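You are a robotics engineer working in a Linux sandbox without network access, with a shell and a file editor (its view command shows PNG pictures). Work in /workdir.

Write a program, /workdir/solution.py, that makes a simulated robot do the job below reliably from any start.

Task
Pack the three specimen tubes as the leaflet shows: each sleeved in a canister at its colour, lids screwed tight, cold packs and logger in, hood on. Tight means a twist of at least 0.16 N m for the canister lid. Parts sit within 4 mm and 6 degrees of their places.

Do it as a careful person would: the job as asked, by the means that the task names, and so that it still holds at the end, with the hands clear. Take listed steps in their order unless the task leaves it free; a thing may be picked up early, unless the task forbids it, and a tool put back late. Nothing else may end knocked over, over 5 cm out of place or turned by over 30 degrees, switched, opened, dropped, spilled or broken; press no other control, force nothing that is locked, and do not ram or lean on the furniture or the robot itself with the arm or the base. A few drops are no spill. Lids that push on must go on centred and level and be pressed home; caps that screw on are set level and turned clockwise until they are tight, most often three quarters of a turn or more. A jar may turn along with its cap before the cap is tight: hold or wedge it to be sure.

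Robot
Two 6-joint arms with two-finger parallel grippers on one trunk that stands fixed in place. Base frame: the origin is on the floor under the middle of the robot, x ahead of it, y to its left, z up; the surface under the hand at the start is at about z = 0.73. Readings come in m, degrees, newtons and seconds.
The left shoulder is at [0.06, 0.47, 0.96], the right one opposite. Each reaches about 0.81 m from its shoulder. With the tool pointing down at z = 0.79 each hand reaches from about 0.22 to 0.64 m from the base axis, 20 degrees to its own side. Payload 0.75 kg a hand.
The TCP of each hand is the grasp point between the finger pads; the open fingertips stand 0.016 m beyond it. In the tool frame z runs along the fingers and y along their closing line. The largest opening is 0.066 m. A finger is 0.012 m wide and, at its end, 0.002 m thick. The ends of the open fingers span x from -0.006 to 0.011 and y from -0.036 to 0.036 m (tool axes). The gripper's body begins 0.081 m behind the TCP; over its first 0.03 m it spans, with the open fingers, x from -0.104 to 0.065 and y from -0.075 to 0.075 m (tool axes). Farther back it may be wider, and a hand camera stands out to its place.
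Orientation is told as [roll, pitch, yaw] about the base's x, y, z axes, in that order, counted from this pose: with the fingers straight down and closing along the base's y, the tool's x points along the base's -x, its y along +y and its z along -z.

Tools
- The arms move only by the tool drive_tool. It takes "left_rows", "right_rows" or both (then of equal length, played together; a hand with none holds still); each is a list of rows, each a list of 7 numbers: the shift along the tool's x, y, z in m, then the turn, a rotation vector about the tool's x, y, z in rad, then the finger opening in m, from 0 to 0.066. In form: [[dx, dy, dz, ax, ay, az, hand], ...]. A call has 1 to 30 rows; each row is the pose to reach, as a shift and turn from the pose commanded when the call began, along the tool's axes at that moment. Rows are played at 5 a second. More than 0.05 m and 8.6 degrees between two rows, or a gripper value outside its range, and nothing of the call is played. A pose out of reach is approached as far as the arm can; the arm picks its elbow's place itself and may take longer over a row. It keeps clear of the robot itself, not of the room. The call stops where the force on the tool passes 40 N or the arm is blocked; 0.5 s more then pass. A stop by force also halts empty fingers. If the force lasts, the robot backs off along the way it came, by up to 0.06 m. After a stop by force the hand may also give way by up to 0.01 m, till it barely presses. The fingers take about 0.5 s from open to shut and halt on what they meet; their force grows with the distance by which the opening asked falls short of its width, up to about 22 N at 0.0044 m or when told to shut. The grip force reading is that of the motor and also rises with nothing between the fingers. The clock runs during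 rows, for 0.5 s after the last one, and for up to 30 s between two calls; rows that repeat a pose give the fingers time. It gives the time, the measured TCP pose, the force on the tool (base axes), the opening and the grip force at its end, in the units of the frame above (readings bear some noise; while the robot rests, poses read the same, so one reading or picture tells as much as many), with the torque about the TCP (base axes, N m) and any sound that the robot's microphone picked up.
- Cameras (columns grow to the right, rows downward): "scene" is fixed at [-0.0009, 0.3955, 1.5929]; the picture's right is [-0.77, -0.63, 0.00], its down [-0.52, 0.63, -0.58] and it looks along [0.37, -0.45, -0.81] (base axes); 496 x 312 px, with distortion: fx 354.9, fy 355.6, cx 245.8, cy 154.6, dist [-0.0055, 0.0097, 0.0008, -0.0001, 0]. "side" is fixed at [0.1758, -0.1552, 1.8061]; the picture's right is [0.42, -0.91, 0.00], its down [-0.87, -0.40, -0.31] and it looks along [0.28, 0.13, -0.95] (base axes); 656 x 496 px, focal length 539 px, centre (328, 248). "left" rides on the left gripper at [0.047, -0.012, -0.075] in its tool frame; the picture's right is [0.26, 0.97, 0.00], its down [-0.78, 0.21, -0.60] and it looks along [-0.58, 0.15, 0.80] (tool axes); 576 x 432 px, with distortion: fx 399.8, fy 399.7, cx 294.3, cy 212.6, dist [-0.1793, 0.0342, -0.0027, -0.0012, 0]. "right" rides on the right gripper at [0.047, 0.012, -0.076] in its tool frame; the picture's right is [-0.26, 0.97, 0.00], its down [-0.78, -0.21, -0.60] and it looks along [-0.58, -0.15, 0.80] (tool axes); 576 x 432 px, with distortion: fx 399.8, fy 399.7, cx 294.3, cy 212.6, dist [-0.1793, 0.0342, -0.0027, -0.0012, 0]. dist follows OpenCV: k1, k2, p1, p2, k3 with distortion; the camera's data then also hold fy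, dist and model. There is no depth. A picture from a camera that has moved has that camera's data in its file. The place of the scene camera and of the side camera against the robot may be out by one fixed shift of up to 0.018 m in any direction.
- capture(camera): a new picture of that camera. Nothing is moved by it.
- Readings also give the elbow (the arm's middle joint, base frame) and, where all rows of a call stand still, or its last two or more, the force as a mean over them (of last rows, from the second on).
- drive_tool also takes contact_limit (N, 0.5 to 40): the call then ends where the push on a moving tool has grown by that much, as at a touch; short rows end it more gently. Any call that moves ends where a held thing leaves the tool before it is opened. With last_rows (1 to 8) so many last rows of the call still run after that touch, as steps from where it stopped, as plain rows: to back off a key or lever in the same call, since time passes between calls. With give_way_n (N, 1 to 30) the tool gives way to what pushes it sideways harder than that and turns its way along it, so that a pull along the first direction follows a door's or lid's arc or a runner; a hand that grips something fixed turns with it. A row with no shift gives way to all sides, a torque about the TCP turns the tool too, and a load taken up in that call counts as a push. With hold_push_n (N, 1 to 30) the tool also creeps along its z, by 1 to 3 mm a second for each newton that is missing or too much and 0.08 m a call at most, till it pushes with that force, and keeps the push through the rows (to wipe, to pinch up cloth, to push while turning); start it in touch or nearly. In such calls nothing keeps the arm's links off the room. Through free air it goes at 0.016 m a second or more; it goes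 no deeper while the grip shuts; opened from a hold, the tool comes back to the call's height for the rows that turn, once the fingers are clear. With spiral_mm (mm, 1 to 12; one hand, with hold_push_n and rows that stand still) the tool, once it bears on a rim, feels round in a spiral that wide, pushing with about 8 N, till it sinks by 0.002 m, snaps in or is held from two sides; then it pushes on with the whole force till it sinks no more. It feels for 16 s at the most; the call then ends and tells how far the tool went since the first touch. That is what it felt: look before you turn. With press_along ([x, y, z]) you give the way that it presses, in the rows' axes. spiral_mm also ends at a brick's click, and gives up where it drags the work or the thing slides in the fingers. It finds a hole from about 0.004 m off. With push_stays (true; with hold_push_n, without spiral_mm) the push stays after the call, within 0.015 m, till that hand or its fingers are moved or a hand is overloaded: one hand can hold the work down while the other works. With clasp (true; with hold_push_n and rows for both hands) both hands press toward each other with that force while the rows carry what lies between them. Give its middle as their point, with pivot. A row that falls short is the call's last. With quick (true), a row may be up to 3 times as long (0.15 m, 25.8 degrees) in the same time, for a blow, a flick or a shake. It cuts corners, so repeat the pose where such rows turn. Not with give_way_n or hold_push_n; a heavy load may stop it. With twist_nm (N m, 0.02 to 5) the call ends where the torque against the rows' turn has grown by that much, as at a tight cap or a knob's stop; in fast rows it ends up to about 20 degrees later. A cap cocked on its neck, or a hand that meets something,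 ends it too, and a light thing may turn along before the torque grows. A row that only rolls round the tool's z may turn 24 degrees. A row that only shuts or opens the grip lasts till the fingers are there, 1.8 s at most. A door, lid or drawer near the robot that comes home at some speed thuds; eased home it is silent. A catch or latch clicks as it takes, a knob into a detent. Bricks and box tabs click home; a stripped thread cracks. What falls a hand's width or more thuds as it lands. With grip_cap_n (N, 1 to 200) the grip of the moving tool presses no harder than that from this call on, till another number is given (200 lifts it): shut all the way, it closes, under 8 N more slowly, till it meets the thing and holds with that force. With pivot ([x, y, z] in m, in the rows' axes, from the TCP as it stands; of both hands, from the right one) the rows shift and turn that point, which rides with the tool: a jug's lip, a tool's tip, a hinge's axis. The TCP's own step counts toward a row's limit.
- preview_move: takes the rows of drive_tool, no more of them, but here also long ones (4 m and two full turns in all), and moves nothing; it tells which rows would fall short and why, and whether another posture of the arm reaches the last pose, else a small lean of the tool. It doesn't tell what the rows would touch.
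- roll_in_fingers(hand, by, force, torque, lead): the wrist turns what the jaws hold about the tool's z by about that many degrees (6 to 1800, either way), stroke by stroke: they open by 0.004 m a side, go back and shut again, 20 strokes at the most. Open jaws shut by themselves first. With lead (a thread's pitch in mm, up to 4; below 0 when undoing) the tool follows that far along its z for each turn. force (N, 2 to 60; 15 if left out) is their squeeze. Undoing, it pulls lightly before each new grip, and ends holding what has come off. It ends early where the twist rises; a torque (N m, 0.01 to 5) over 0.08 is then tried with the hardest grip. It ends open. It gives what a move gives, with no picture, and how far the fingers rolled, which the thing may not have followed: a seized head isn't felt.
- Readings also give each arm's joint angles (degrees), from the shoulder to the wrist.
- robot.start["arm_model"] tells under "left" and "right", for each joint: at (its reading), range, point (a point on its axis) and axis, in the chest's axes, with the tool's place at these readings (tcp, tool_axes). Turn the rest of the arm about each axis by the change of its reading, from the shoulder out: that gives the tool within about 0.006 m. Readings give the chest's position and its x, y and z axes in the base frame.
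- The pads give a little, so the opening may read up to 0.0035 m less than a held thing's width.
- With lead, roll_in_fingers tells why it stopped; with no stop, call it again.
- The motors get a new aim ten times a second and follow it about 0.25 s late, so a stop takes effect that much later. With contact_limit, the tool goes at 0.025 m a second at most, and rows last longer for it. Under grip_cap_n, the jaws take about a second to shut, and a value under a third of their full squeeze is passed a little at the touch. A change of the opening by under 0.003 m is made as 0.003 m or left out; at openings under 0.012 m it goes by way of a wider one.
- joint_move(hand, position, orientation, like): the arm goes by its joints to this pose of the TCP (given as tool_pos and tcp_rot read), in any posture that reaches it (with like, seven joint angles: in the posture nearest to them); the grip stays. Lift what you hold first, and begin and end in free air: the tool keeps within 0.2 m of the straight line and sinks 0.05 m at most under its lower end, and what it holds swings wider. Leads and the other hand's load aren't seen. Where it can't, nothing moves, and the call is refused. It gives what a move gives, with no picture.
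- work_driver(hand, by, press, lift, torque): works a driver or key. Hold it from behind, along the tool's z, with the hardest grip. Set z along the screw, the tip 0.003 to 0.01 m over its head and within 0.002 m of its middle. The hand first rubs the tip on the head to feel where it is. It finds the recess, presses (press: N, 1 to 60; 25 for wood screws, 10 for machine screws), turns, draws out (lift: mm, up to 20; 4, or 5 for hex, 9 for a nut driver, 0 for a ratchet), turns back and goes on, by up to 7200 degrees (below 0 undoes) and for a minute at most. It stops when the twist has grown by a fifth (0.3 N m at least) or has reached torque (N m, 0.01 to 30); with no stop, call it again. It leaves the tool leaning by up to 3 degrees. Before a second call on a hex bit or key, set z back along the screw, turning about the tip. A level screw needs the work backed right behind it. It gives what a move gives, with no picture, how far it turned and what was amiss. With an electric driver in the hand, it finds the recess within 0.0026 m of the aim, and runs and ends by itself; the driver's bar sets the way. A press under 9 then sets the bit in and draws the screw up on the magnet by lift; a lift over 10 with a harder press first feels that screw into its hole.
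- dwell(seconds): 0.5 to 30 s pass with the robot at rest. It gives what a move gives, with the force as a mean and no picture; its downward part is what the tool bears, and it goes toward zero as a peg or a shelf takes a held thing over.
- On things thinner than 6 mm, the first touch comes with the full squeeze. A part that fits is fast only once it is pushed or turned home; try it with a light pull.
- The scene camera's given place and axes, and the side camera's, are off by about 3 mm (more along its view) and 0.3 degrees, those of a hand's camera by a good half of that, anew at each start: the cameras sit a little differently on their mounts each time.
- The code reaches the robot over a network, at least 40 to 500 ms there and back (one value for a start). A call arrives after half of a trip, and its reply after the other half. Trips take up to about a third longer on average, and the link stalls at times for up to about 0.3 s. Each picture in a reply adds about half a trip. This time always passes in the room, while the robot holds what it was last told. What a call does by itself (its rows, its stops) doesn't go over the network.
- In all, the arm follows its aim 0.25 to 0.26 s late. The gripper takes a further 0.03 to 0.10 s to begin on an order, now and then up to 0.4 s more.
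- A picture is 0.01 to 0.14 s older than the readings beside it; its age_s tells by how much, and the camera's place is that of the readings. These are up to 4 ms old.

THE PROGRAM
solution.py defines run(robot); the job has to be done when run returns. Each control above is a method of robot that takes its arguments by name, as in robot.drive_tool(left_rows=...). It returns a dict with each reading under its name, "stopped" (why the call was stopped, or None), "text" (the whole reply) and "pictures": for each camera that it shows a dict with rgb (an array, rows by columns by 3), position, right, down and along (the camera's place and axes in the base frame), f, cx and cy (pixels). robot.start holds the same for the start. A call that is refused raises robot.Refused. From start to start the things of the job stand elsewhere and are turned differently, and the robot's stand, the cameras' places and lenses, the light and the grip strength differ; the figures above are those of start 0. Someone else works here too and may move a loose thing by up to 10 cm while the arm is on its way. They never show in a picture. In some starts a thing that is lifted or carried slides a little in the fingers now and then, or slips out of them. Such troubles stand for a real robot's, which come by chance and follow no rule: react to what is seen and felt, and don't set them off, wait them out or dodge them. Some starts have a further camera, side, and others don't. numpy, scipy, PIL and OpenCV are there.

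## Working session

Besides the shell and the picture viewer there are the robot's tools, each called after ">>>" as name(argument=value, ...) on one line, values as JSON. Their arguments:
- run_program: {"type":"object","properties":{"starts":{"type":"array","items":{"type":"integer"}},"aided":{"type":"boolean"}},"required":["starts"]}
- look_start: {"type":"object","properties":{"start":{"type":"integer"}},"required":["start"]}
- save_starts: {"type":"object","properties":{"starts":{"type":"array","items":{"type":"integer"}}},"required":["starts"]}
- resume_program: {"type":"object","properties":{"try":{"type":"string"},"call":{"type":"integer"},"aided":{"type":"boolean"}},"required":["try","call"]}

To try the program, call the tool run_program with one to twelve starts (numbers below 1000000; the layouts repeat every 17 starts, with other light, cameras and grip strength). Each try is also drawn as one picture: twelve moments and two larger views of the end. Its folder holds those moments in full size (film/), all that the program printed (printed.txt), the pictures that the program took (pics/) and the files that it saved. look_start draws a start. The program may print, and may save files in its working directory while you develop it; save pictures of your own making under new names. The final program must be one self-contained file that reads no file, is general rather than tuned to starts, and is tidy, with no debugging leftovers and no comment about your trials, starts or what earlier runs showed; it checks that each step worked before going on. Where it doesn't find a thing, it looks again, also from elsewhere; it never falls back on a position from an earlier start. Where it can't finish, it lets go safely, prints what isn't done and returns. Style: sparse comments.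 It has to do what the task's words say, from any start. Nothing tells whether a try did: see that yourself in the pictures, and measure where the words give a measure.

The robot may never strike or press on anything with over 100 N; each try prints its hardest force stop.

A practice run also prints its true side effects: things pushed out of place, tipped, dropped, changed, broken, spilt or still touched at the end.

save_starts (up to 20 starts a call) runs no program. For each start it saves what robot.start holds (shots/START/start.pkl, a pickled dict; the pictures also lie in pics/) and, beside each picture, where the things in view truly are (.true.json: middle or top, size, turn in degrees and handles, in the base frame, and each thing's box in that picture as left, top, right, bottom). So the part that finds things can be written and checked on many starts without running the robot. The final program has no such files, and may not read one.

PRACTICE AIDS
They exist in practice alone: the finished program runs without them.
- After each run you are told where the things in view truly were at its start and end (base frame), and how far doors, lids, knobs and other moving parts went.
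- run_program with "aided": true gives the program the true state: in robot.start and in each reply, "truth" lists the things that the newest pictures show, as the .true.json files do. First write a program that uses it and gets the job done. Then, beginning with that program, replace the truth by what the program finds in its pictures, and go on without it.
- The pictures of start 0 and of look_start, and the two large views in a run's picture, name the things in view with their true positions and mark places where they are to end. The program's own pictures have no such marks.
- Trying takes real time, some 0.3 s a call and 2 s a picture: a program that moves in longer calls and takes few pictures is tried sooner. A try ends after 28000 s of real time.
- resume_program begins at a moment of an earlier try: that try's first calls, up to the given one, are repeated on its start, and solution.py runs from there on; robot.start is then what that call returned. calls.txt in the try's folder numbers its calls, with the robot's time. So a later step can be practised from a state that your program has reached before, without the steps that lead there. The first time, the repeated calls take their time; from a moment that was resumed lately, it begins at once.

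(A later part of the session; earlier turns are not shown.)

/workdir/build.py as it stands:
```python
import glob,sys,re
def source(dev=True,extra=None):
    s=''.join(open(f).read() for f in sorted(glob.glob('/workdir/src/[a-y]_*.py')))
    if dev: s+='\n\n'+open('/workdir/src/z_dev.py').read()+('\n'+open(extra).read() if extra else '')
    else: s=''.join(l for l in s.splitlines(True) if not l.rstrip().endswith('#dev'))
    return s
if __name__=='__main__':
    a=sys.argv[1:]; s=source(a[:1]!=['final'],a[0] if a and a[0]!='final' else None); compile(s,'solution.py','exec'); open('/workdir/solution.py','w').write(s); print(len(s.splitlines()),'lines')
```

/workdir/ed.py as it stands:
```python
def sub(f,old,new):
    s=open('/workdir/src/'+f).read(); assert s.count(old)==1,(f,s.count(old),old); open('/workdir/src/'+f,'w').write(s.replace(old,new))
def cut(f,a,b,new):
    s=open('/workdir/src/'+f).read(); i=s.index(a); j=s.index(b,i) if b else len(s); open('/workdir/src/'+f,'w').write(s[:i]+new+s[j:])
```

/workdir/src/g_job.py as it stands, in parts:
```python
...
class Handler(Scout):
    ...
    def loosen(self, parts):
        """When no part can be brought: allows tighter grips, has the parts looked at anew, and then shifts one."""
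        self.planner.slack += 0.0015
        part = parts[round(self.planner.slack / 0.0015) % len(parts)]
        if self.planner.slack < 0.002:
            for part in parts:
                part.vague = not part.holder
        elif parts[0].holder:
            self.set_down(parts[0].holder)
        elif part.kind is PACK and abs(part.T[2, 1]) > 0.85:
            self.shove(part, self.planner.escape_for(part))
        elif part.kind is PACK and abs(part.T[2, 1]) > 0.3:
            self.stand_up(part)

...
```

```bash
cd /workdir && cat src/e_see.py
```

```text
# ---------------------------------------------------------------- seeing

TABLE_HEIGHT = 0.73
ZONE = np.array([[-0.275, -0.56], [0.15, 0.52]])
ON_TABLE = np.array([[TABLE_FRONT * MM, ZONE[0, 1] - 0.03], [ZONE[1, 0], TABLE_LEFT * MM + 0.004]])
LEVELS = vec(0, MAT_TOP, RACK_FLOOR, TRAY_FLOOR, TRAY_TOP) * MM
LOOSE = covariance((3, 3, 3), (6, 6, 6))
HOLLOW = 0.125
FLIPS = pose(R=np.array([EYE, rx(math.pi), ry(math.pi), rz(math.pi)]))
SLID = covariance((2.5, 2.5, 0.2), (0.3, 0.3, 5))


def overhead(pic, xs, ys, z):
    """Pixels and tones of a level plane."""
    uv = pic.project(grid(xs, ys, [z])).reshape(len(xs), len(ys), 2)
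    return uv, tone(pic.sample(uv)).astype(np.float32)


def find_bench(pic):
    """The world's pose in the base frame, from the green mat and the tray's holes, and how well they match."""
    cell = 0.004
    xs, ys = np.arange(-0.1, 1.05, cell), np.arange(-0.9, 0.9, cell)
    uv, shade = overhead(pic, xs, ys, TABLE_HEIGHT + MAT_TOP * MM)
    green = np.clip((shade[..., 2] / 2 - 0.75 * shade[..., 1] - 0.05) / 0.06, 0, 1) * pic.within(uv)
    light = np.maximum(overhead(pic, xs, ys, TABLE_HEIGHT + TRAY_TOP * MM)[1][..., 0], 4.4)
    cells = grid(np.arange(-75, 76), np.arange(-125, 126), [0]) * cell
    best = (-1, None)
    for yaw in np.arange(-20, 20.1, 1) * DEG:
        local = cells @ rz(yaw)
        beyond = MAT.shape.solids[0].distance(local + MAT_TOP * MM * EZ)
        tray = (np.abs(local[:, :2]) < (0.074, 0.111)).all(1)
        mat = np.where(tray, -1.0, np.where(beyond < 1e-6, 1.0, -2.0 * (beyond < 0.05)))
        face = np.min([hole.distance(local[tray] + 0.05 * EZ) for hole in tray_shape(COLOURS).holes], 0) > 0.001
        holes = np.zeros(len(cells))
        holes[tray] = face - face.mean()
        mat, holes = (t.reshape(151, 251).astype(np.float32) for t in (mat, holes))
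        score = (cv2.matchTemplate(green.astype(np.float32), mat, cv2.TM_CCORR) / np.sum(mat > 0)
                 + cv2.matchTemplate(light, holes, cv2.TM_CCORR) / np.sum(holes ** 2) / 2)
        i, j = np.unravel_index(score.argmax(), score.shape)
        if score[i, j] > best[0]:
            best = (score[i, j], pose((xs[i + 75], ys[j + 125], TABLE_HEIGHT), rz(yaw)))
    return best[1], best[0]


def likeness(seen, expected):
    chroma = 0.16 + 0.3 * norm(expected[..., 1:])
    d = seen - expected
    light = d[..., 0] / np.where(d[..., 0] < 0, 0.8, 0.6)
    return np.exp(-0.5 * (light ** 2 + (norm(d[..., 1:]) / chroma) ** 2))


def resting(kind, up):
    T = levelled(pose(), up if up[2] > -1 else unit(up + 1e-9 * EY))
    return shifted(T, kind.height(T) * EZ)


def ground(xy):
    """Height of what a part would lie on."""
    x, y = xy[..., 0] / MM, xy[..., 1] / MM
    mat = (x > MAT_X[0]) & (x < MAT_X[1]) & (y > MAT_Y[0]) & (y < MAT_Y[1])
    return np.where((np.abs(x) < 76) & (np.abs(y) < 113), TRAY_TOP, mat * MAT_TOP) * MM


class Sight:
    """What is known of the bench, and the ways to learn more from pictures."""

    def __init__(self):
        self.tray = Body(tray_shape(COLOURS), slop=0.25 * MM)
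        self.fixtures = [self.tray, MAT, TABLE] + RACKS
        self.parts = []
        self.stencils = {}

    def bodies(self, pic, *extra):
        return list(dict.fromkeys(self.fixtures + self.parts + pic.screens + list(extra)))

    def look(self, arm):
        """A picture from the hand's camera, placed by the fixtures that it shows."""
        pic = Picture(arm.robot.capture(camera=arm.name)['pictures'][arm.name])
        arm.sharpen(pic.read @ inv(arm.read_mount), 0.01)
        self.place_camera(pic, arm)
        return pic

    def place_camera(self, pic, arm):
        pic.q = arm.q
        expected, H = arm.camera(arm.q)
        doubt = H @ arm.doubt @ H.T + VIEW_NOISE
        prior = np.linalg.inv(doubt)
        others = arm.other.bodies(grow=4.0)
        own = gripper_shape(round(arm.width, 3), 2.5)

        def put(T):
            pic.T, pic.screens = T, others + [Body(own, T @ inv(arm.mount))]

        put(expected)
        spread = pic.f[0] * (np.trace(doubt[3:, 3:]) + np.trace(doubt[:3, :3]) / 0.09) ** 0.5
        wide = spread > 10
        fits = []
        for T in self.sweep(pic, min(2 * spread, 72)) if wide else [expected]:
            put(T)
            stages = [covariance(5, 0.7), covariance(2.5, 0.3), covariance(1, 0.1)] if wide else [doubt]
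            for stage in stages:
                outline = Outline(pic, self.bodies(pic), self.fixtures, 7.0)
                if len(outline) < 25:
                    break
                d, A, support = align([(outline, -outline.rates(pic, pic.T[:3, 3]), pic)], prior,
                                      gap(pic.T, expected), stage)
                put(nudged(pic.T, d))
            else:
                fits.append((support.mean(), support.sum(), pic.T, A))
        pic.support, count, T, A = max(fits, key=lambda fit: fit[0], default=(0, 0, expected, None))
        pic.sure = pic.support > 0.4 and count > (60 if wide else 15)
        put(T if pic.sure else expected)
        if pic.sure:
            arm.learn(arm.q, T, A, prior @ gap(T, expected))

    def sweep(self, pic, reach):
        """The likeliest camera poses, by sliding and rolling the fixtures' outline over the picture."""
        outline = Outline(pic, self.bodies(pic), self.fixtures, 10.0)
        if len(outline) < 25:
            return []
        shade = tone(cv2.GaussianBlur(pic.rgb.astype(np.float32), (0, 0), 2)).astype(np.float32)
        slopes = [cv2.Sobel(shade, -1, 1, 0), cv2.Sobel(shade, -1, 0, 1)]
        shifts = grid(*[np.arange(-reach, reach + 1, 3)] * 2)
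        found = []
        for roll in np.arange(-4, 4.1) * min(reach / 30, 2) * DEG:
            T = pic.T @ pose(R=rz(roll))
            uv = pic.project(outline.pts, T)[:, None] + shifts
            rise = sum(np.einsum('nkc,nc->nk', pic.sample(uv, slope), unit(outline.step) * outline.normal[:, k:k + 1])
                       for k, slope in enumerate(slopes))
            score = (np.tanh(1.5 * rise) * pic.within(uv)).sum(0)
            du, dv = shifts[score.argmax()] / pic.f
            found.append((score.max(), T @ pose(R=ry(-du) @ rx(dv))))
        return [T for _, T in sorted(found, key=lambda f: -f[0])[:3]]

    def fit(self, part, pics, doubt, rounds=2):
        """Moves a part to where its edges show; returns how well they do on all sides of it."""
        start, prior = part.T, np.linalg.inv(doubt)
        for k in range(rounds):
            outlines = [(Outline(pic, self.bodies(pic, part), [part], 4.0, part in self.parts), pic) for pic in pics]
            terms = [(o, o.rates(pic, part.at), pic) for o, pic in outlines if len(o) > 5]
            part.seen = sum(len(term[0]) for term in terms)
            if part.seen < 12:
                return 0.0
            d, A, support = align(terms, prior, gap(part.T, start), doubt * 0.3 ** k)
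            part.T, part.doubt = nudged(part.T, d), np.linalg.inv(A + prior)
        support = support * np.concatenate([np.ones(len(o)) if pic.mask is None else
                                            pic.sample(o.uv[None], pic.mask)[0] / 100 for o, _, pic in terms])
        outward = unit(np.vstack([J[:, :3] * np.sign(np.sum(J[:, :3] * (o.pts - part.at), 1))[:, None]
                                  for o, J, _ in terms])) @ part.T[:3, :3]
        sides = np.maximum(np.c_[outward, -outward], 0) ** 4
        shares = (support @ sides + support.mean()) / (sides.sum(0) + 1)
        return float(np.exp(np.log(shares + 1e-3).mean()))

    def colour_match(self, part, pics):
        """How well the pixels that a part should cover have its colours."""
        found = []
        for pic in pics:
            uv = pic.project(apply(part.T, part.shape.corners))
            uv = uv if uv.min() > -900 else np.array([(0, 0), (pic.w, pic.h)])
            lo, hi = np.maximum(uv.min(0), 2), np.minimum(uv.max(0), (pic.w - 3, pic.h - 3))
            if (hi - lo).min() > 4:
                uv = grid(*(np.linspace(a, b, 22) for a, b in zip(lo, hi)))
                bodies = self.bodies(pic, part)
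                _, colour, who = trace(bodies, pic.T[:3, 3], pic.rays(uv))
                on = who == bodies.index(part)
                found.append(likeness(tone(pic.sample(uv[None])[0]), tone(colour))[on])
        return np.concatenate(found).mean() if sum(map(len, found)) else 0.0

    def rest(self, part, pics):
        """Sets a part level on the surface under it where the pictures agree with that."""
        up = max(np.vstack([EYE, -EYE]), key=lambda axis: part.T[2, :3] @ axis)
        if part.kind.round and abs(up[2]) < 1:
            up = unit(part.T[2, :3] * (1, 1, 0))
        T = levelled(part.T, up)
        foot = T[2, 3] - part.kind.height(T)
        under = ground(apply(T, part.kind.skin * 0.8))
        sunk = [z for z in LEVELS[2:4] if any(norm(T[:2, 3] - vec(*p) * MM) < 0.004
                                              for p in (POCKETS + SLOTS + [LOGGER_SLOT] if z > 0.02 else
                                                        TUBE_HOLES + RACK_SLOTS + [STAND]))]
        floor = sunk[0] if sunk and foot < sunk[0] + 0.01 else under.max()
        tilt = between(part.T[2, :3], up)
        if abs(foot - floor) < 4 * MM and tilt < (5 if sunk or np.ptp(under) == 0 else 2.5) * DEG:
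            part.T = shifted(T, (floor - foot) * EZ)
            return self.fit(part, pics, SLID)
        propped = np.ptp(under) > 0 or clearance(apply(part.T, part.kind.skin), 0.0, RACKS + [self.tray]
                                                 + [p for p in self.parts if p is not part]) < 4 * MM
        return self.fit(part, pics, LOOSE * 0.3) * (0.9 if propped else 0.6)

    def judge(self, kind, T, pics):
        """A part fitted from a rough pose, and its merit."""
        part = Part(kind, T)
        if self.fit(part, pics, LOOSE, 2) < 0.25:
            return 0.0, part
        edges = self.rest(part, pics)
        return edges * self.colour_match(part, pics) ** 0.5 * min(1.0, part.seen / 40), part

    def merit(self, part, pics, doubt):
        return self.fit(part, pics, doubt, 3) * self.colour_match(part, pics) ** 0.15 * min(1.0, part.seen / 40)

    def strict_merit(self, part, pics):
        return self.merit(part, pics, LOOSE) * self.colour_match(part, pics) ** 0.35

    def best_fit(self, part, pics, starts, doubt, favour=0.04):
        """Fits a known part from each of some poses, until one does well; the first pose is favoured."""
        found = []
        for k, T in enumerate(starts):
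            part.T = T
            merit = self.merit(part, pics, doubt)
            found.append((merit + favour * (k == 0), merit, part.T, part.seen))
            if found[-1][0] > 0.76:
                break
        _, merit, part.T, part.seen = max(found, key=lambda f: f[0])
        return merit

    def follow(self, body, pics, doubt):
        """Updates the pose of something that can only have shifted a little."""
        T = body.T
        if self.fit(body, pics, doubt) < 0.4:
            body.T = T

    def gone(self, pic):
        """The loose parts whose places a picture shows without them."""
        found = []
        for part in self.parts:
            if not part.holder and not part.placed and pic.within(pic.project(part.at), 20):
                T = part.T
                merit = self.merit(part, [pic], SLID)
                if part.seen > 50 and merit < 0.2:
                    found.append(part)
                    note('gone', part.kind.name, show(T), round(merit, 2), part.seen)  #dev
                part.T = T
        return found

    def in_sight(self, part, pic, pts, normal):
        """Which points on a face of a part a picture shows, if it shows that face."""
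        rays = pts.reshape(-1, 3) - pic.T[:3, 3]
        clear = trace(self.bodies(pic, part), pic.T[:3, 3], unit(rays))[0] > norm(rays) - 0.004
        return clear.reshape(pts.shape[:-1]) & pic.within(pic.project(pts)) & (-unit(rays[0]) @ normal > 0.3)

    def hollowness(self, part, T, pic):
        """Evidence that the opening is where a pose has it: the shade then bends on the way out from the middle."""
        hole = part.shape.holes[0]
        rim, end = (hole.half[0] + part.shape.hi[0]) / 2, np.sign(hole.middle[2])
        spokes = rz(np.arange(96) * math.pi / 48)[:, None, :, 0] * np.linspace(rim - 0.012, rim + 0.001, 27)[:, None]
        pts = apply(T, spokes + end * part.kind.half * EZ)
        seen = self.in_sight(part, pic, pts[2::4, 1::3], end * T[:3, 2]).all(1)
        if seen.sum() <= 12:
            return 0.0
        light = tone(pic.sample(pic.project(pts)))[..., 0].reshape(24, 4, 9, 3).mean((1, 3))[seen]
        bend = np.median(np.ptp(light - np.linspace(light[:, 0], light[:, -1], 9).T, axis=1))
        return np.clip(math.log(bend / HOLLOW + 1e-6), -1.5, 1.5)

    def glow(self, part, T, pic):
        """Evidence that the logger's display is where a pose has it: it is lighter than the rest of that face."""
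        pts = apply(T, grid(np.arange(-6, 7, 2), [-8], np.r_[20:27, -14:0:2]) * MM).reshape(7, 2, 7, 3).swapaxes(0, 1)
        pts = pts.reshape(2, -1, 3)
        seen = self.in_sight(part, pic, pts, -T[:3, 1])
        if seen.sum(1).min() < 16:
            return 0.0
        display, case = (np.median(light[on]) for light, on in zip(tone(pic.sample(pic.project(pts)))[..., 0], seen))
        return np.clip((display - case - 0.35) / 0.2, -1.5, 1.5)

    def turn_about(self, part, pics):
        """Turns a part about if its opening or its display proves to be elsewhere; returns whether it did."""
        sign = self.glow if part.kind is LOGGER else self.hollowness
        odds = part.odds + [sum(sign(part, T, pic) for pic in pics) for T in part.T @ FLIPS[:len(part.odds)]]
        best = int(odds.argmax()) if len(odds) else 0
        if len(odds): note('orient', part.kind.name, show(part.T), part.odds, odds)  #dev
        part.T = part.T @ FLIPS[best]
        part.odds = np.maximum(odds[np.arange(len(odds)) ^ best] - odds.max(initial=-np.inf), -3.5)
        return best > 0

    def read_labels(self, pics):
        """The colours of the labels beside the three pockets."""
        def match(labels):
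            spots = [grid(LABEL_X + vec(-3, 0, 3), y + vec(-10, 0, 10), [TRAY_TOP]) * MM for _, y in POCKETS]
            return sum(np.sum(pic.within(uv) * likeness(tone(pic.sample(uv)), tone(vec(*COLOURS[name]))))
                       for name, spot in zip(labels, spots) for pic in pics for uv in [pic.project(spot[None])])
        labels = max(itertools.permutations(COLOURS), key=match)
        self.tray.shape = tray_shape(labels)
        return labels

    def judge_tilted(self, kind, T, pics):
        """As judge, but a part at the mat's edge may also lean outward."""
        found = [self.judge(kind, T, pics)]
        top = T[:3, 3] + kind.height(T) * EZ
        for outward in (EX, -EX, EY, -EY):
            if kind is not HOOD and ground(top - 0.05 * outward) > ground(top + 0.01 * outward) == 0:
< truncated lines 291-297 >
...s of points across the edges of a resting part as seen from above, their tones and their height."""
        key = (kind.name, tuple(up))
        if key not in self.stencils:
            above = Picture(dict(rgb=np.zeros((400, 400, 3)), f=1200, cx=200, cy=200, position=EZ,
                                 right=EX, down=-EY, along=-EZ))
            part = Part(kind, resting(kind, up))
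            outline = Outline(above, [part, Body(MAT.shape, pose(-MAT_TOP * MM * EZ), 0.0)], [part], 3.0)
            outline.keep(norm(outline.pts[:, :2]) < 0.06)
            outline.keep(np.linspace(0, len(outline) - 1, 24).astype(int))
            across = outline.normal[:, None] * (1, -1) * vec(-2.5, 2.5)[:, None] * MM
            self.stencils[key] = (outline.pts[:, None, :2] + across, outline.sides, outline.inner,
                                  np.median(outline.pts[:, 2]))
        return self.stencils[key]

    def unexplained(self, pic):
        """A mask of the picture that is low on known edges and parts, and nil where something is in the way."""
        bodies = self.bodies(pic)
        uv = grid(np.arange(3, pic.h, 6), np.arange(3, pic.w, 6))[:, ::-1]
        who = trace(bodies, pic.T[:3, 3], pic.rays(uv))[2]
        worth = np.array([0 if b.slop is None else 50 if b in self.parts else 100 for b in bodies] + [100], np.uint8)
        mask = cv2.resize(worth[who].reshape(pic.h // 6, -1), (pic.w, pic.h), interpolation=cv2.INTER_NEAREST)
        for u, v in Outline(pic, bodies, self.fixtures, 4.0).uv:
            cv2.circle(mask, (round(u), round(v)), 3, 50, -1)
        return mask

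    def seeds(self, kind, up, pic, box, floor):
        """Scores and rough poses at which a picture may show a part that rests this way up."""
        pts, tones, inner, height = self.stencil(kind, up)
        cell, rim = 0.002, 33
        xs, ys = (np.arange(a - rim * cell, b + rim * cell, cell) for a, b in box.T)
        uv, shade = overhead(pic, xs, ys, floor + height)
        worth, shade = (pic.sample(uv, pic.mask) * pic.within(uv)).ravel() / 100, shade.reshape(-1, 3)
        distinct, which = np.unique(tones.reshape(-1, 3).round(1) * inner.reshape(-1, 1), axis=0, return_inverse=True)
        like = np.array([likeness(shade, t) ** 0.5 if t.any() else np.ones(len(shade)) for t in distinct], np.float32)
        which = which.reshape(-1, 2)
        cells = grid(np.arange(rim, len(xs) - rim), np.arange(rim, len(ys) - rim)) @ (len(ys), 1)
        cells = cells[pic.within(uv).ravel()[cells]]

        def scores(at, steps, picked):
            total = 0.0
            for (i, j), (a, b) in zip(steps[picked], which[picked]):
                edge = np.minimum(norm(shade[at + i] - shade[at + j]) / 0.35, 1)
                total = total + like[a, at + i] * like[b, at + j] * edge * np.minimum(worth[at + i], worth[at + j])
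            return total / len(steps[picked])

        found = []
        for yaw in np.arange(0, 1 if kind.round and up[2] else 90 if kind is CANISTER and up[2] else 180, 7.5) * DEG:
            steps = np.round(pts @ rz(yaw)[:2, :2].T / cell).astype(int) @ (len(ys), 1)
            colour = sum(like[a, cells + i] * like[b, cells + j] * worth[cells + i]
                         for (i, j), (a, b) in zip(steps[::4], which[::4]))
            best = cells[colour > 1.5]
            best = best[np.argsort(-scores(best, steps, slice(1, None, 4)))[:400]]
            score = scores(best, steps, slice(None))
            for k in np.argsort(-score)[:40]:
                xy = vec(xs[best[k] // len(ys)], ys[best[k] % len(ys)])
                if score[k] > 0.25 and abs(ground(xy) - floor) < 0.01:
                    found.append((score[k], xy, yaw, up))
        return found

    def relief(self, xs, ys, without=()):
        """Heights of what is known to stand on a grid."""
        sky = vec(xs.mean(), ys.mean(), 30)
        rays = unit(grid(xs, ys, [0]) - sky)
        bodies = [b for b in self.fixtures + [p for p in self.parts if not p.holder] if b not in without]
        return np.maximum(sky[2] + rays[:, 2] * trace(bodies, sky, rays)[0], 0).reshape(len(xs), -1)

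    def evened(self, pic):
        """A copy of a picture without shadows and colour cast, with coarse maps of the known tones and depths."""
        uv = grid(np.arange(1.5, pic.h, 4), np.arange(1.5, pic.w, 4))[:, ::-1]
        far, colour, who = trace(self.bodies(pic), pic.T[:3, 3], pic.rays(uv))
        seen = tone(cv2.resize(pic.rgb, (pic.w // 4, pic.h // 4), interpolation=cv2.INTER_AREA))
        on = (who >= 0).reshape(*seen.shape[:2], 1)
        even, cast = copy.copy(pic), 0.0
        even.known, even.far = np.where(on, tone(colour).reshape(seen.shape), seen), far.reshape(seen.shape[:2])
        for reach in (20, 8, 8):
            trust = on * likeness(seen - cast, even.known)[..., None] ** 2
            sums = cv2.GaussianBlur(np.dstack([trust * (seen - even.known), trust]), (0, 0), reach)
            cast = (sums[..., :3] + 0.05 * cast) / (sums[..., 3:] + 0.05)
        gain = cv2.resize(np.exp(-cast @ np.linalg.inv(TONE_AXES).T), (pic.w, pic.h))
        even.rgb = np.clip((pic.rgb + 20.0) * gain - 20, 0, 255).astype(np.uint8)
        return even

    def surprise(self, kind, pic):
        """Coarse maps of how much better than what is known each solid of a kind explains an evened picture."""
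        seen = tone(cv2.resize(pic.rgb, pic.far.shape[::-1], interpolation=cv2.INTER_AREA))
        like = np.array([np.maximum(likeness(seen, tone(s.top)), likeness(seen, tone(s.wall)))
                         for s in kind.shape.solids])
        return np.log((like + 0.05) / (likeness(seen, pic.known) + 0.05))

    def rummage(self, kind, pics, box):
        """Rough poses at which the pictures may show a part that has tumbled and leans on something."""
        rng, cell, size = np.random.default_rng(0), 0.003, kind.shape.hi
        xs, ys = (np.arange(a - 0.09, b + 0.09, cell) for a, b in box.T)
        reliefs = cv2.erode(self.relief(xs, ys, RACKS), np.ones((5, 5))), cv2.dilate(self.relief(xs, ys), None)
        surprises = [self.surprise(kind, pic) for pic in pics]
        core = grid((-0.8, 0, 0.8), (-0.8, 0, 0.8), np.linspace(-0.9, 0.9, 5))
        core[:, :2] *= np.where(core[:, :2].all(1) & kind.round, 0.7, 1)[:, None]
        core *= size
        solid = np.argmin([s.distance(core) for s in kind.shape.solids], 0)

        def rate(T):
            """Sets poses down, and tells how much of the pictures each explains."""
            T[:, :2, 3] = np.clip(T[:, :2, 3], *box)
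            pts = apply(T, 1.15 * core)
            i, j = np.moveaxis(np.round((pts[..., :2] - (xs[0], ys[0])) / cell).astype(int), -1, 0)
            low, high = ((relief[i, j] - pts[..., 2]).max(1) for relief in reliefs)
            T[:, 2, 3] += np.clip(0, low - 0.002, high + 0.004)
            pts, total = apply(T, core), 0.0
            for pic, maps in zip(pics, surprises):
                uv, eye = pic.project(pts), pic.T[:3, 3]
                u, v = np.moveaxis(np.clip(uv, 0, (pic.w - 1, pic.h - 1)).astype(int) // 4, -1, 0)
                shown = pic.within(uv) & (norm(pts - eye) < pic.far[v, u] + 0.012)
                area = np.abs(unit(T[:, :3, 3] - eye)[:, None] @ T[:, :3, :3])[:, 0] @ unit(1 / size)
                total = total + area ** 0.5 * (maps[solid, v, u] * shown).mean(1)
            return total

        def scatter(T, count, shift, turn):
            T = T[rng.integers(len(T), size=count)]
            turns = Rotation.from_rotvec(rng.normal(0, turn * DEG, (count, 3))).as_matrix()
            return pose(T[:, :3, 3] + rng.normal(0, shift * MM, (count, 3)), turns @ T[:, :3, :3])

        places = grid(*(np.arange(a, b + 0.001, 0.005) for a, b in box.T), (0.01, 0.035))
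        batches = 6 + len(places) // 800
        rough = scatter(pose(places), 4000 * batches, 4, 150)
        scores, found = np.concatenate([rate(batch) for batch in np.split(rough, batches)]), []
        outlines = np.abs(rough[:, :3, :3] * size) @ np.ones(3)
        for _ in range(10):
            k = scores.argmax()
            near = (norm(rough[:, :3, 3] - rough[k, :3, 3]) < 0.015) & (norm(outlines - outlines[k]) < 0.012)
            T, score = rough[near], scores[near]
            for keep, shift, turn in ((8, 4, 15), (25, 3, 10), (15, 2, 6), (8, 1, 3)):
                T = scatter(T[np.argsort(-score)[:keep]], 600, shift, turn)
                score = rate(T)
            found.append((score.max(), T[score.argmax()]))
            scores[near] = -np.inf
        note('rummage', kind.name, [(round(score, 2), show(T)) for score, T in found])  #dev
        return [T for score, T in found if score > max(0.1, 0.5 * max(f[0] for f in found))]

    def hunt_tumbled(self, kind, pics, box):
        """Adds a part that shows in the pictures in any pose at all."""
        def judged(T, doubt):
            part = Part(kind, T)
            self.fit(part, pics, doubt)
            merit = self.strict_merit(part, pics)
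            corners = apply(part.T, kind.shape.corners)
            sunk = np.max(np.minimum(ground(corners), MAT_TOP * MM) - corners[:, 2])
            note('  tumbled', round(merit, 2), part.seen, show(part.T), round(sunk / MM))  #dev
            return merit * (not self.overlaps(part)) * np.interp(sunk / MM, (1.5, 6), (1, 0.75)), part

        pics = [self.evened(pic) for pic in pics]
        for pic in pics:
            pic.mask = self.unexplained(pic)
        found = sorted((judged(T, 3 * LOOSE) for T in self.rummage(kind, pics, np.clip(box, *ON_TABLE))),
                       key=lambda j: -j[0])
        found += [judged(T, LOOSE) for _, part in found[:2] for T in part.T @ FLIPS[1:2 if kind.round else 4]]
        for part in self.adopt(found, 1, least=0.42):
            part.vague = True
            return [part]
        return []

    def overlaps(self, part, nest=()):
        core = apply(part.T, np.vstack([part.kind.skin * 0.6, np.zeros(3)]))
        solid = np.min([hole.distance(core) for hole in self.tray.shape.holes], 0) > 0
        buried = part.kind is not HOOD and np.any(solid & (clearance(core[:, None], 0.0, [self.tray]) < 0))
        return buried or clearance(core, 0.0, [p for p in self.parts if p is not part and p not in nest]) < 0

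    def adopt(self, judged, count, nest=(), least=0.38):
        found = []
        for merit, part in sorted(judged, key=lambda j: -j[0]):
            if merit > least and len(found) < count and not self.overlaps(part, nest):
                self.parts.append(part)
                found.append(part)
                part.merit = merit
                part.vague = merit < 0.45 or (len(part.odds) > 0 and part.T[2, 2] < 0.9)
        return found

    def hunt(self, kind, count, pics, ups, box=ZONE):
        """Adds up to count parts of a kind that show in the pictures, resting one of these ways up."""
        box, on_tray = np.clip(box, *ON_TABLE), np.clip(box, (-0.08, -0.12), (0.08, 0.12))
        seeds = []
        for pic in pics:
            pic.mask = self.unexplained(pic)
            for up, (area, floor) in itertools.product(ups, ((box, 4 * MM), (on_tray, TRAY_TOP * MM))):
                seeds += self.seeds(kind, up, pic, area, floor)
        tried, judged = [], []
        for score, xy, yaw, up in sorted(seeds, key=lambda seed: -seed[0]):
            if len(tried) >= 3 * count + 2 * len(ups):
                break
            T = pose(np.r_[xy, ground(xy)], rz(yaw)) @ resting(kind, up)
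            if any(u is up and norm(xy - at) < 0.02 for at, u in tried) or self.overlaps(Part(kind, T)):
                continue
            tried.append((xy, up))
            merit, part = self.judge_tilted(kind, T, pics)
            if merit > 0.15 and kind is not HOOD and (not up[2] or len(kind.turns) == 1):
                turns = [self.judge(kind, nudged(part.T, angle * DEG * np.eye(6)[5]), pics)
                         for angle in ((90, 180, 270) if kind is LID else (180,))]
                note('  flip', round(merit, 2), [round(m, 2) for m, _ in turns])  #dev
                merit, part = max((merit, part), *turns, key=lambda j: j[0])
            judged.append((merit, part))
            note('seed', kind.name, up, round(score, 2), round(merit, 2), show(part.T))  #dev
        for pic in pics:
            pic.mask = None
        return self.adopt(judged, count)

    def hunt_at_home(self, kind, count, pics):
        places = [pose((x * MM, y * MM, RACK_FLOOR * MM + kind.half), ACROSS) for x, y in HOMES.get(kind, [])]
        judged = [self.judge(kind, T, pics) for T in places]
        note('homes', kind.name, [(round(m, 2), round(self.colour_match(p, pics), 2)) for m, p in judged])  #dev
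        return self.adopt([(merit, part) for (merit, part), T in zip(judged, places)
                           if norm(part.at - T[:3, 3]) < 4 * MM and self.cap_colour(part, pics)], count)

    def hunt_below(self, lost, pics):
        """Adds a lost part again if it has dropped straight down, or into the place that it was meant for."""
        kind, found = lost.kind, []
        floor = lost.kind.height(lost.T) + MAT_TOP * MM
        starts = [pose(np.r_[lost.at[:2], z], lost.T[:3, :3]) for z in np.arange(floor, lost.at[2] + 0.006, 0.008)[:12]]
        nest = [p for p in self.parts if p.placed and p.kind is not kind]
        for T in starts + ([lost.goal.seated(lost)] if lost.goal else []):
            part = Part(kind, T)
            merit = self.strict_merit(part, pics)
            holders = self.fixtures + [p for p in self.parts if not p.holder]
            if clearance(apply(part.T, kind.skin), 0.0, holders) < 3 * MM:
                found.append((merit, part))
        note('below', kind.name, [round(m, 2) for m, _ in found])  #dev
        return self.adopt(found, 1, nest)

    def reconsider(self, part, pics):
        """Adds a part again as it best fits new pictures, whichever way up that is; None if they do not show it."""
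        kind, box = part.kind, part.at[:2] + [[-0.03], [0.03]]
        nest = [p for p in self.parts if p.placed and p.kind is not kind]
        merit, known = self.strict_merit(part, pics), list(self.parts)
        rivals = [(merit + 0.05, part)] + [(p.merit, p) for p in self.hunt(kind, 1, pics, kind.ups, box)]
        self.parts = list(known)
        if max(merit for merit, _ in rivals) < 0.5:
            even = [self.evened(pic) for pic in pics]
            rivals = [(self.strict_merit(p, even) + 0.03, p) for _, p in rivals]
            rivals += [(p.merit, p) for p in self.hunt_tumbled(kind, pics, box)]
            self.parts = known
        note('  reconsider', [(show(p.T), round(m, 2)) for m, p in rivals])  #dev
        return next(iter(self.adopt(rivals, 1, nest)), None)

    def cap_colour(self, part, pics):
        """Whether a tube's cap has the colour of its kind; true of other parts."""
        return part.kind not in TUBES.values() or part.kind is max(
            TUBES.values(), key=lambda kind: self.colour_match(Part(kind, part.T), pics))
```

```bash
cd /workdir && python - <<'E'
from ed import *
sub('g_job.py','''        self.planner.slack += 0.0015
        part = parts[round(self.planner.slack / 0.0015) % len(parts)]
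        if self.planner.slack < 0.002:
            for part in parts:
                part.vague = not part.holder
''','''        self.planner.slack += 0.0015
        level = round(self.planner.slack / 0.0015)
        part = parts[level % len(parts)]
        if level == 1:
            for each in parts:
                each.vague = not each.holder
''')
E
python build.py final; awk 'length>120{print FILENAME": "FNR": "length": "$0}' solution.py; python -m pyflakes solution.py 2>&1 | head; python -m pycodestyle --max-line-length=120 solution.py 2>&1 | head -20
```

```text
solution.py: 878: 133:             note('servo', self.name, (self.q - path[-1]) / DEG, ways[-1].round(), mmdeg(gap(self.tool(), self.tool(path[-1]))))  #dev
solution.py: 2191: 126:         note('measure', part.kind.name, len(pics), round(merit, 2), part.seen, mmdeg(gap(part.T, before)), show(part.T))  #dev
solution.py: 2233: 185:         note('pick', part.kind.name, arm.name, round(merit, 2), part.seen, mmdeg(gap(part.T, planned)), show(part.T), 'tilt', round(between((way.T @ way.grip)[:3, 2], -EZ) / DEG))  #dev
solution.py: 2321: 154:         note('put', kind.name, arm.name, len(eyes), show(way.T), 'rise', round(way.rise / MM), 'tilt', round(between(tool_at(0)[:3, 2], -EZ) / DEG))  #dev
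solution.py: 2437: 123:                            key=lambda p: (not p.holder, norm((p.at - goal.T[:3, 3])[:2]) > 0.06, p not in chosen, rank(p)))
solution.py: 2475: 162:         note('plan', part.kind.name, round(plan.cost, 1), 'held' * bool(part.holder), 'meet' if plan.meet else 'goal' if plan.leave.goal.inside else 'spot')  #dev
solution.py: 2531: 205:             note('stroke', arm.name, 'tilt', round(between(start[:3, 2], -EZ) / DEG), round(done / DEG), round(arm.width / MM, 1), mmdeg(gap(arm.tool(), start))[:3], arm.moment, (stopped or '')[:60])  #dev
solution.py: 2574: 121:         sleeves = [self.bring(SLEEVE, Goal(seat(c.at[:2] / MM, SLEEVE, SLEEVE_SEAT), 0.063, 0.02, c)) for c in canisters]
solution.py: 2627: 136:     return '(%.1f %.1f %.1f | yaw %.1f tilt %.1f)' % (*(T[:3, 3] / MM), math.atan2(T[1, 0], T[0, 0]) / DEG, between(T[:3, 2], EZ) / DEG)
solution.py: 2634: 157:             for u in Outline(pic, B, ch, 4.0).uv: cv2.circle(im, tuple(np.round(((u + 0.5) * s - 0.5) * 8).astype(int).tolist()), 6, col, -1, cv2.LINE_AA, 3)
solution.py: 2644: 138:             c = dict(rep); c['pictures'] = {n: {a: b for a, b in p.items() if a != 'rgb'} for n, p in (rep.get('pictures') or {}).items()}
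solution.py: 2645: 137:             self.log.append((name, k, c)); NOTES.append('#%d %s %s' % (len(self.log), name, k.get('camera') or rep.get('stopped') or ''))
solution.py: 2665: 134:             if n != name or set(k) != set(k0): raise Done('diverged at %d: %s %s vs %s %s' % (self.i + 1, name, list(k), n, list(k0)))
solution.py: 2677: 129:             pickle.dump((dict(robot.start), r.log), open('log.pkl', 'wb')); open('notes.txt', 'w').write('\n'.join(NOTES) + '\n')
solution.py: 2712: 136:         attempt(PACK, Goal(seat(place, PACK, TRAY_FLOOR, ACROSS), 0.035, 0.024, tray, lean=True), lambda part: abs(part.T[2, 2]) > 0.95)
python3.13: No module named pyflakes
python3.13: No module named pycodestyleTraceback (most recent call last):
  File "/workdir/build.py", line 8, in <module>
    a=sys.argv[1:]; s=source(a[:1]!=['final'],a[0] if a and a[0]!='final' else None); compile(s,'solution.py','exec'); open('/workdir/solution.py','w').write(s); print(len(s.splitlines()),'lines')
                                                                                      ~~~~~~~^^^^^^^^^^^^^^^^^^^^^^^^
  File "solution.py", line 2588
    self.bring(HOOD, Goal(seat((0, 0), HOOD, LEDGE, ACROSS.T), 0.09, 0.0, tray, snug=0.015))
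    ^^^^^
IndentationError: expected an indented block after 'for' statement on line 2587
```

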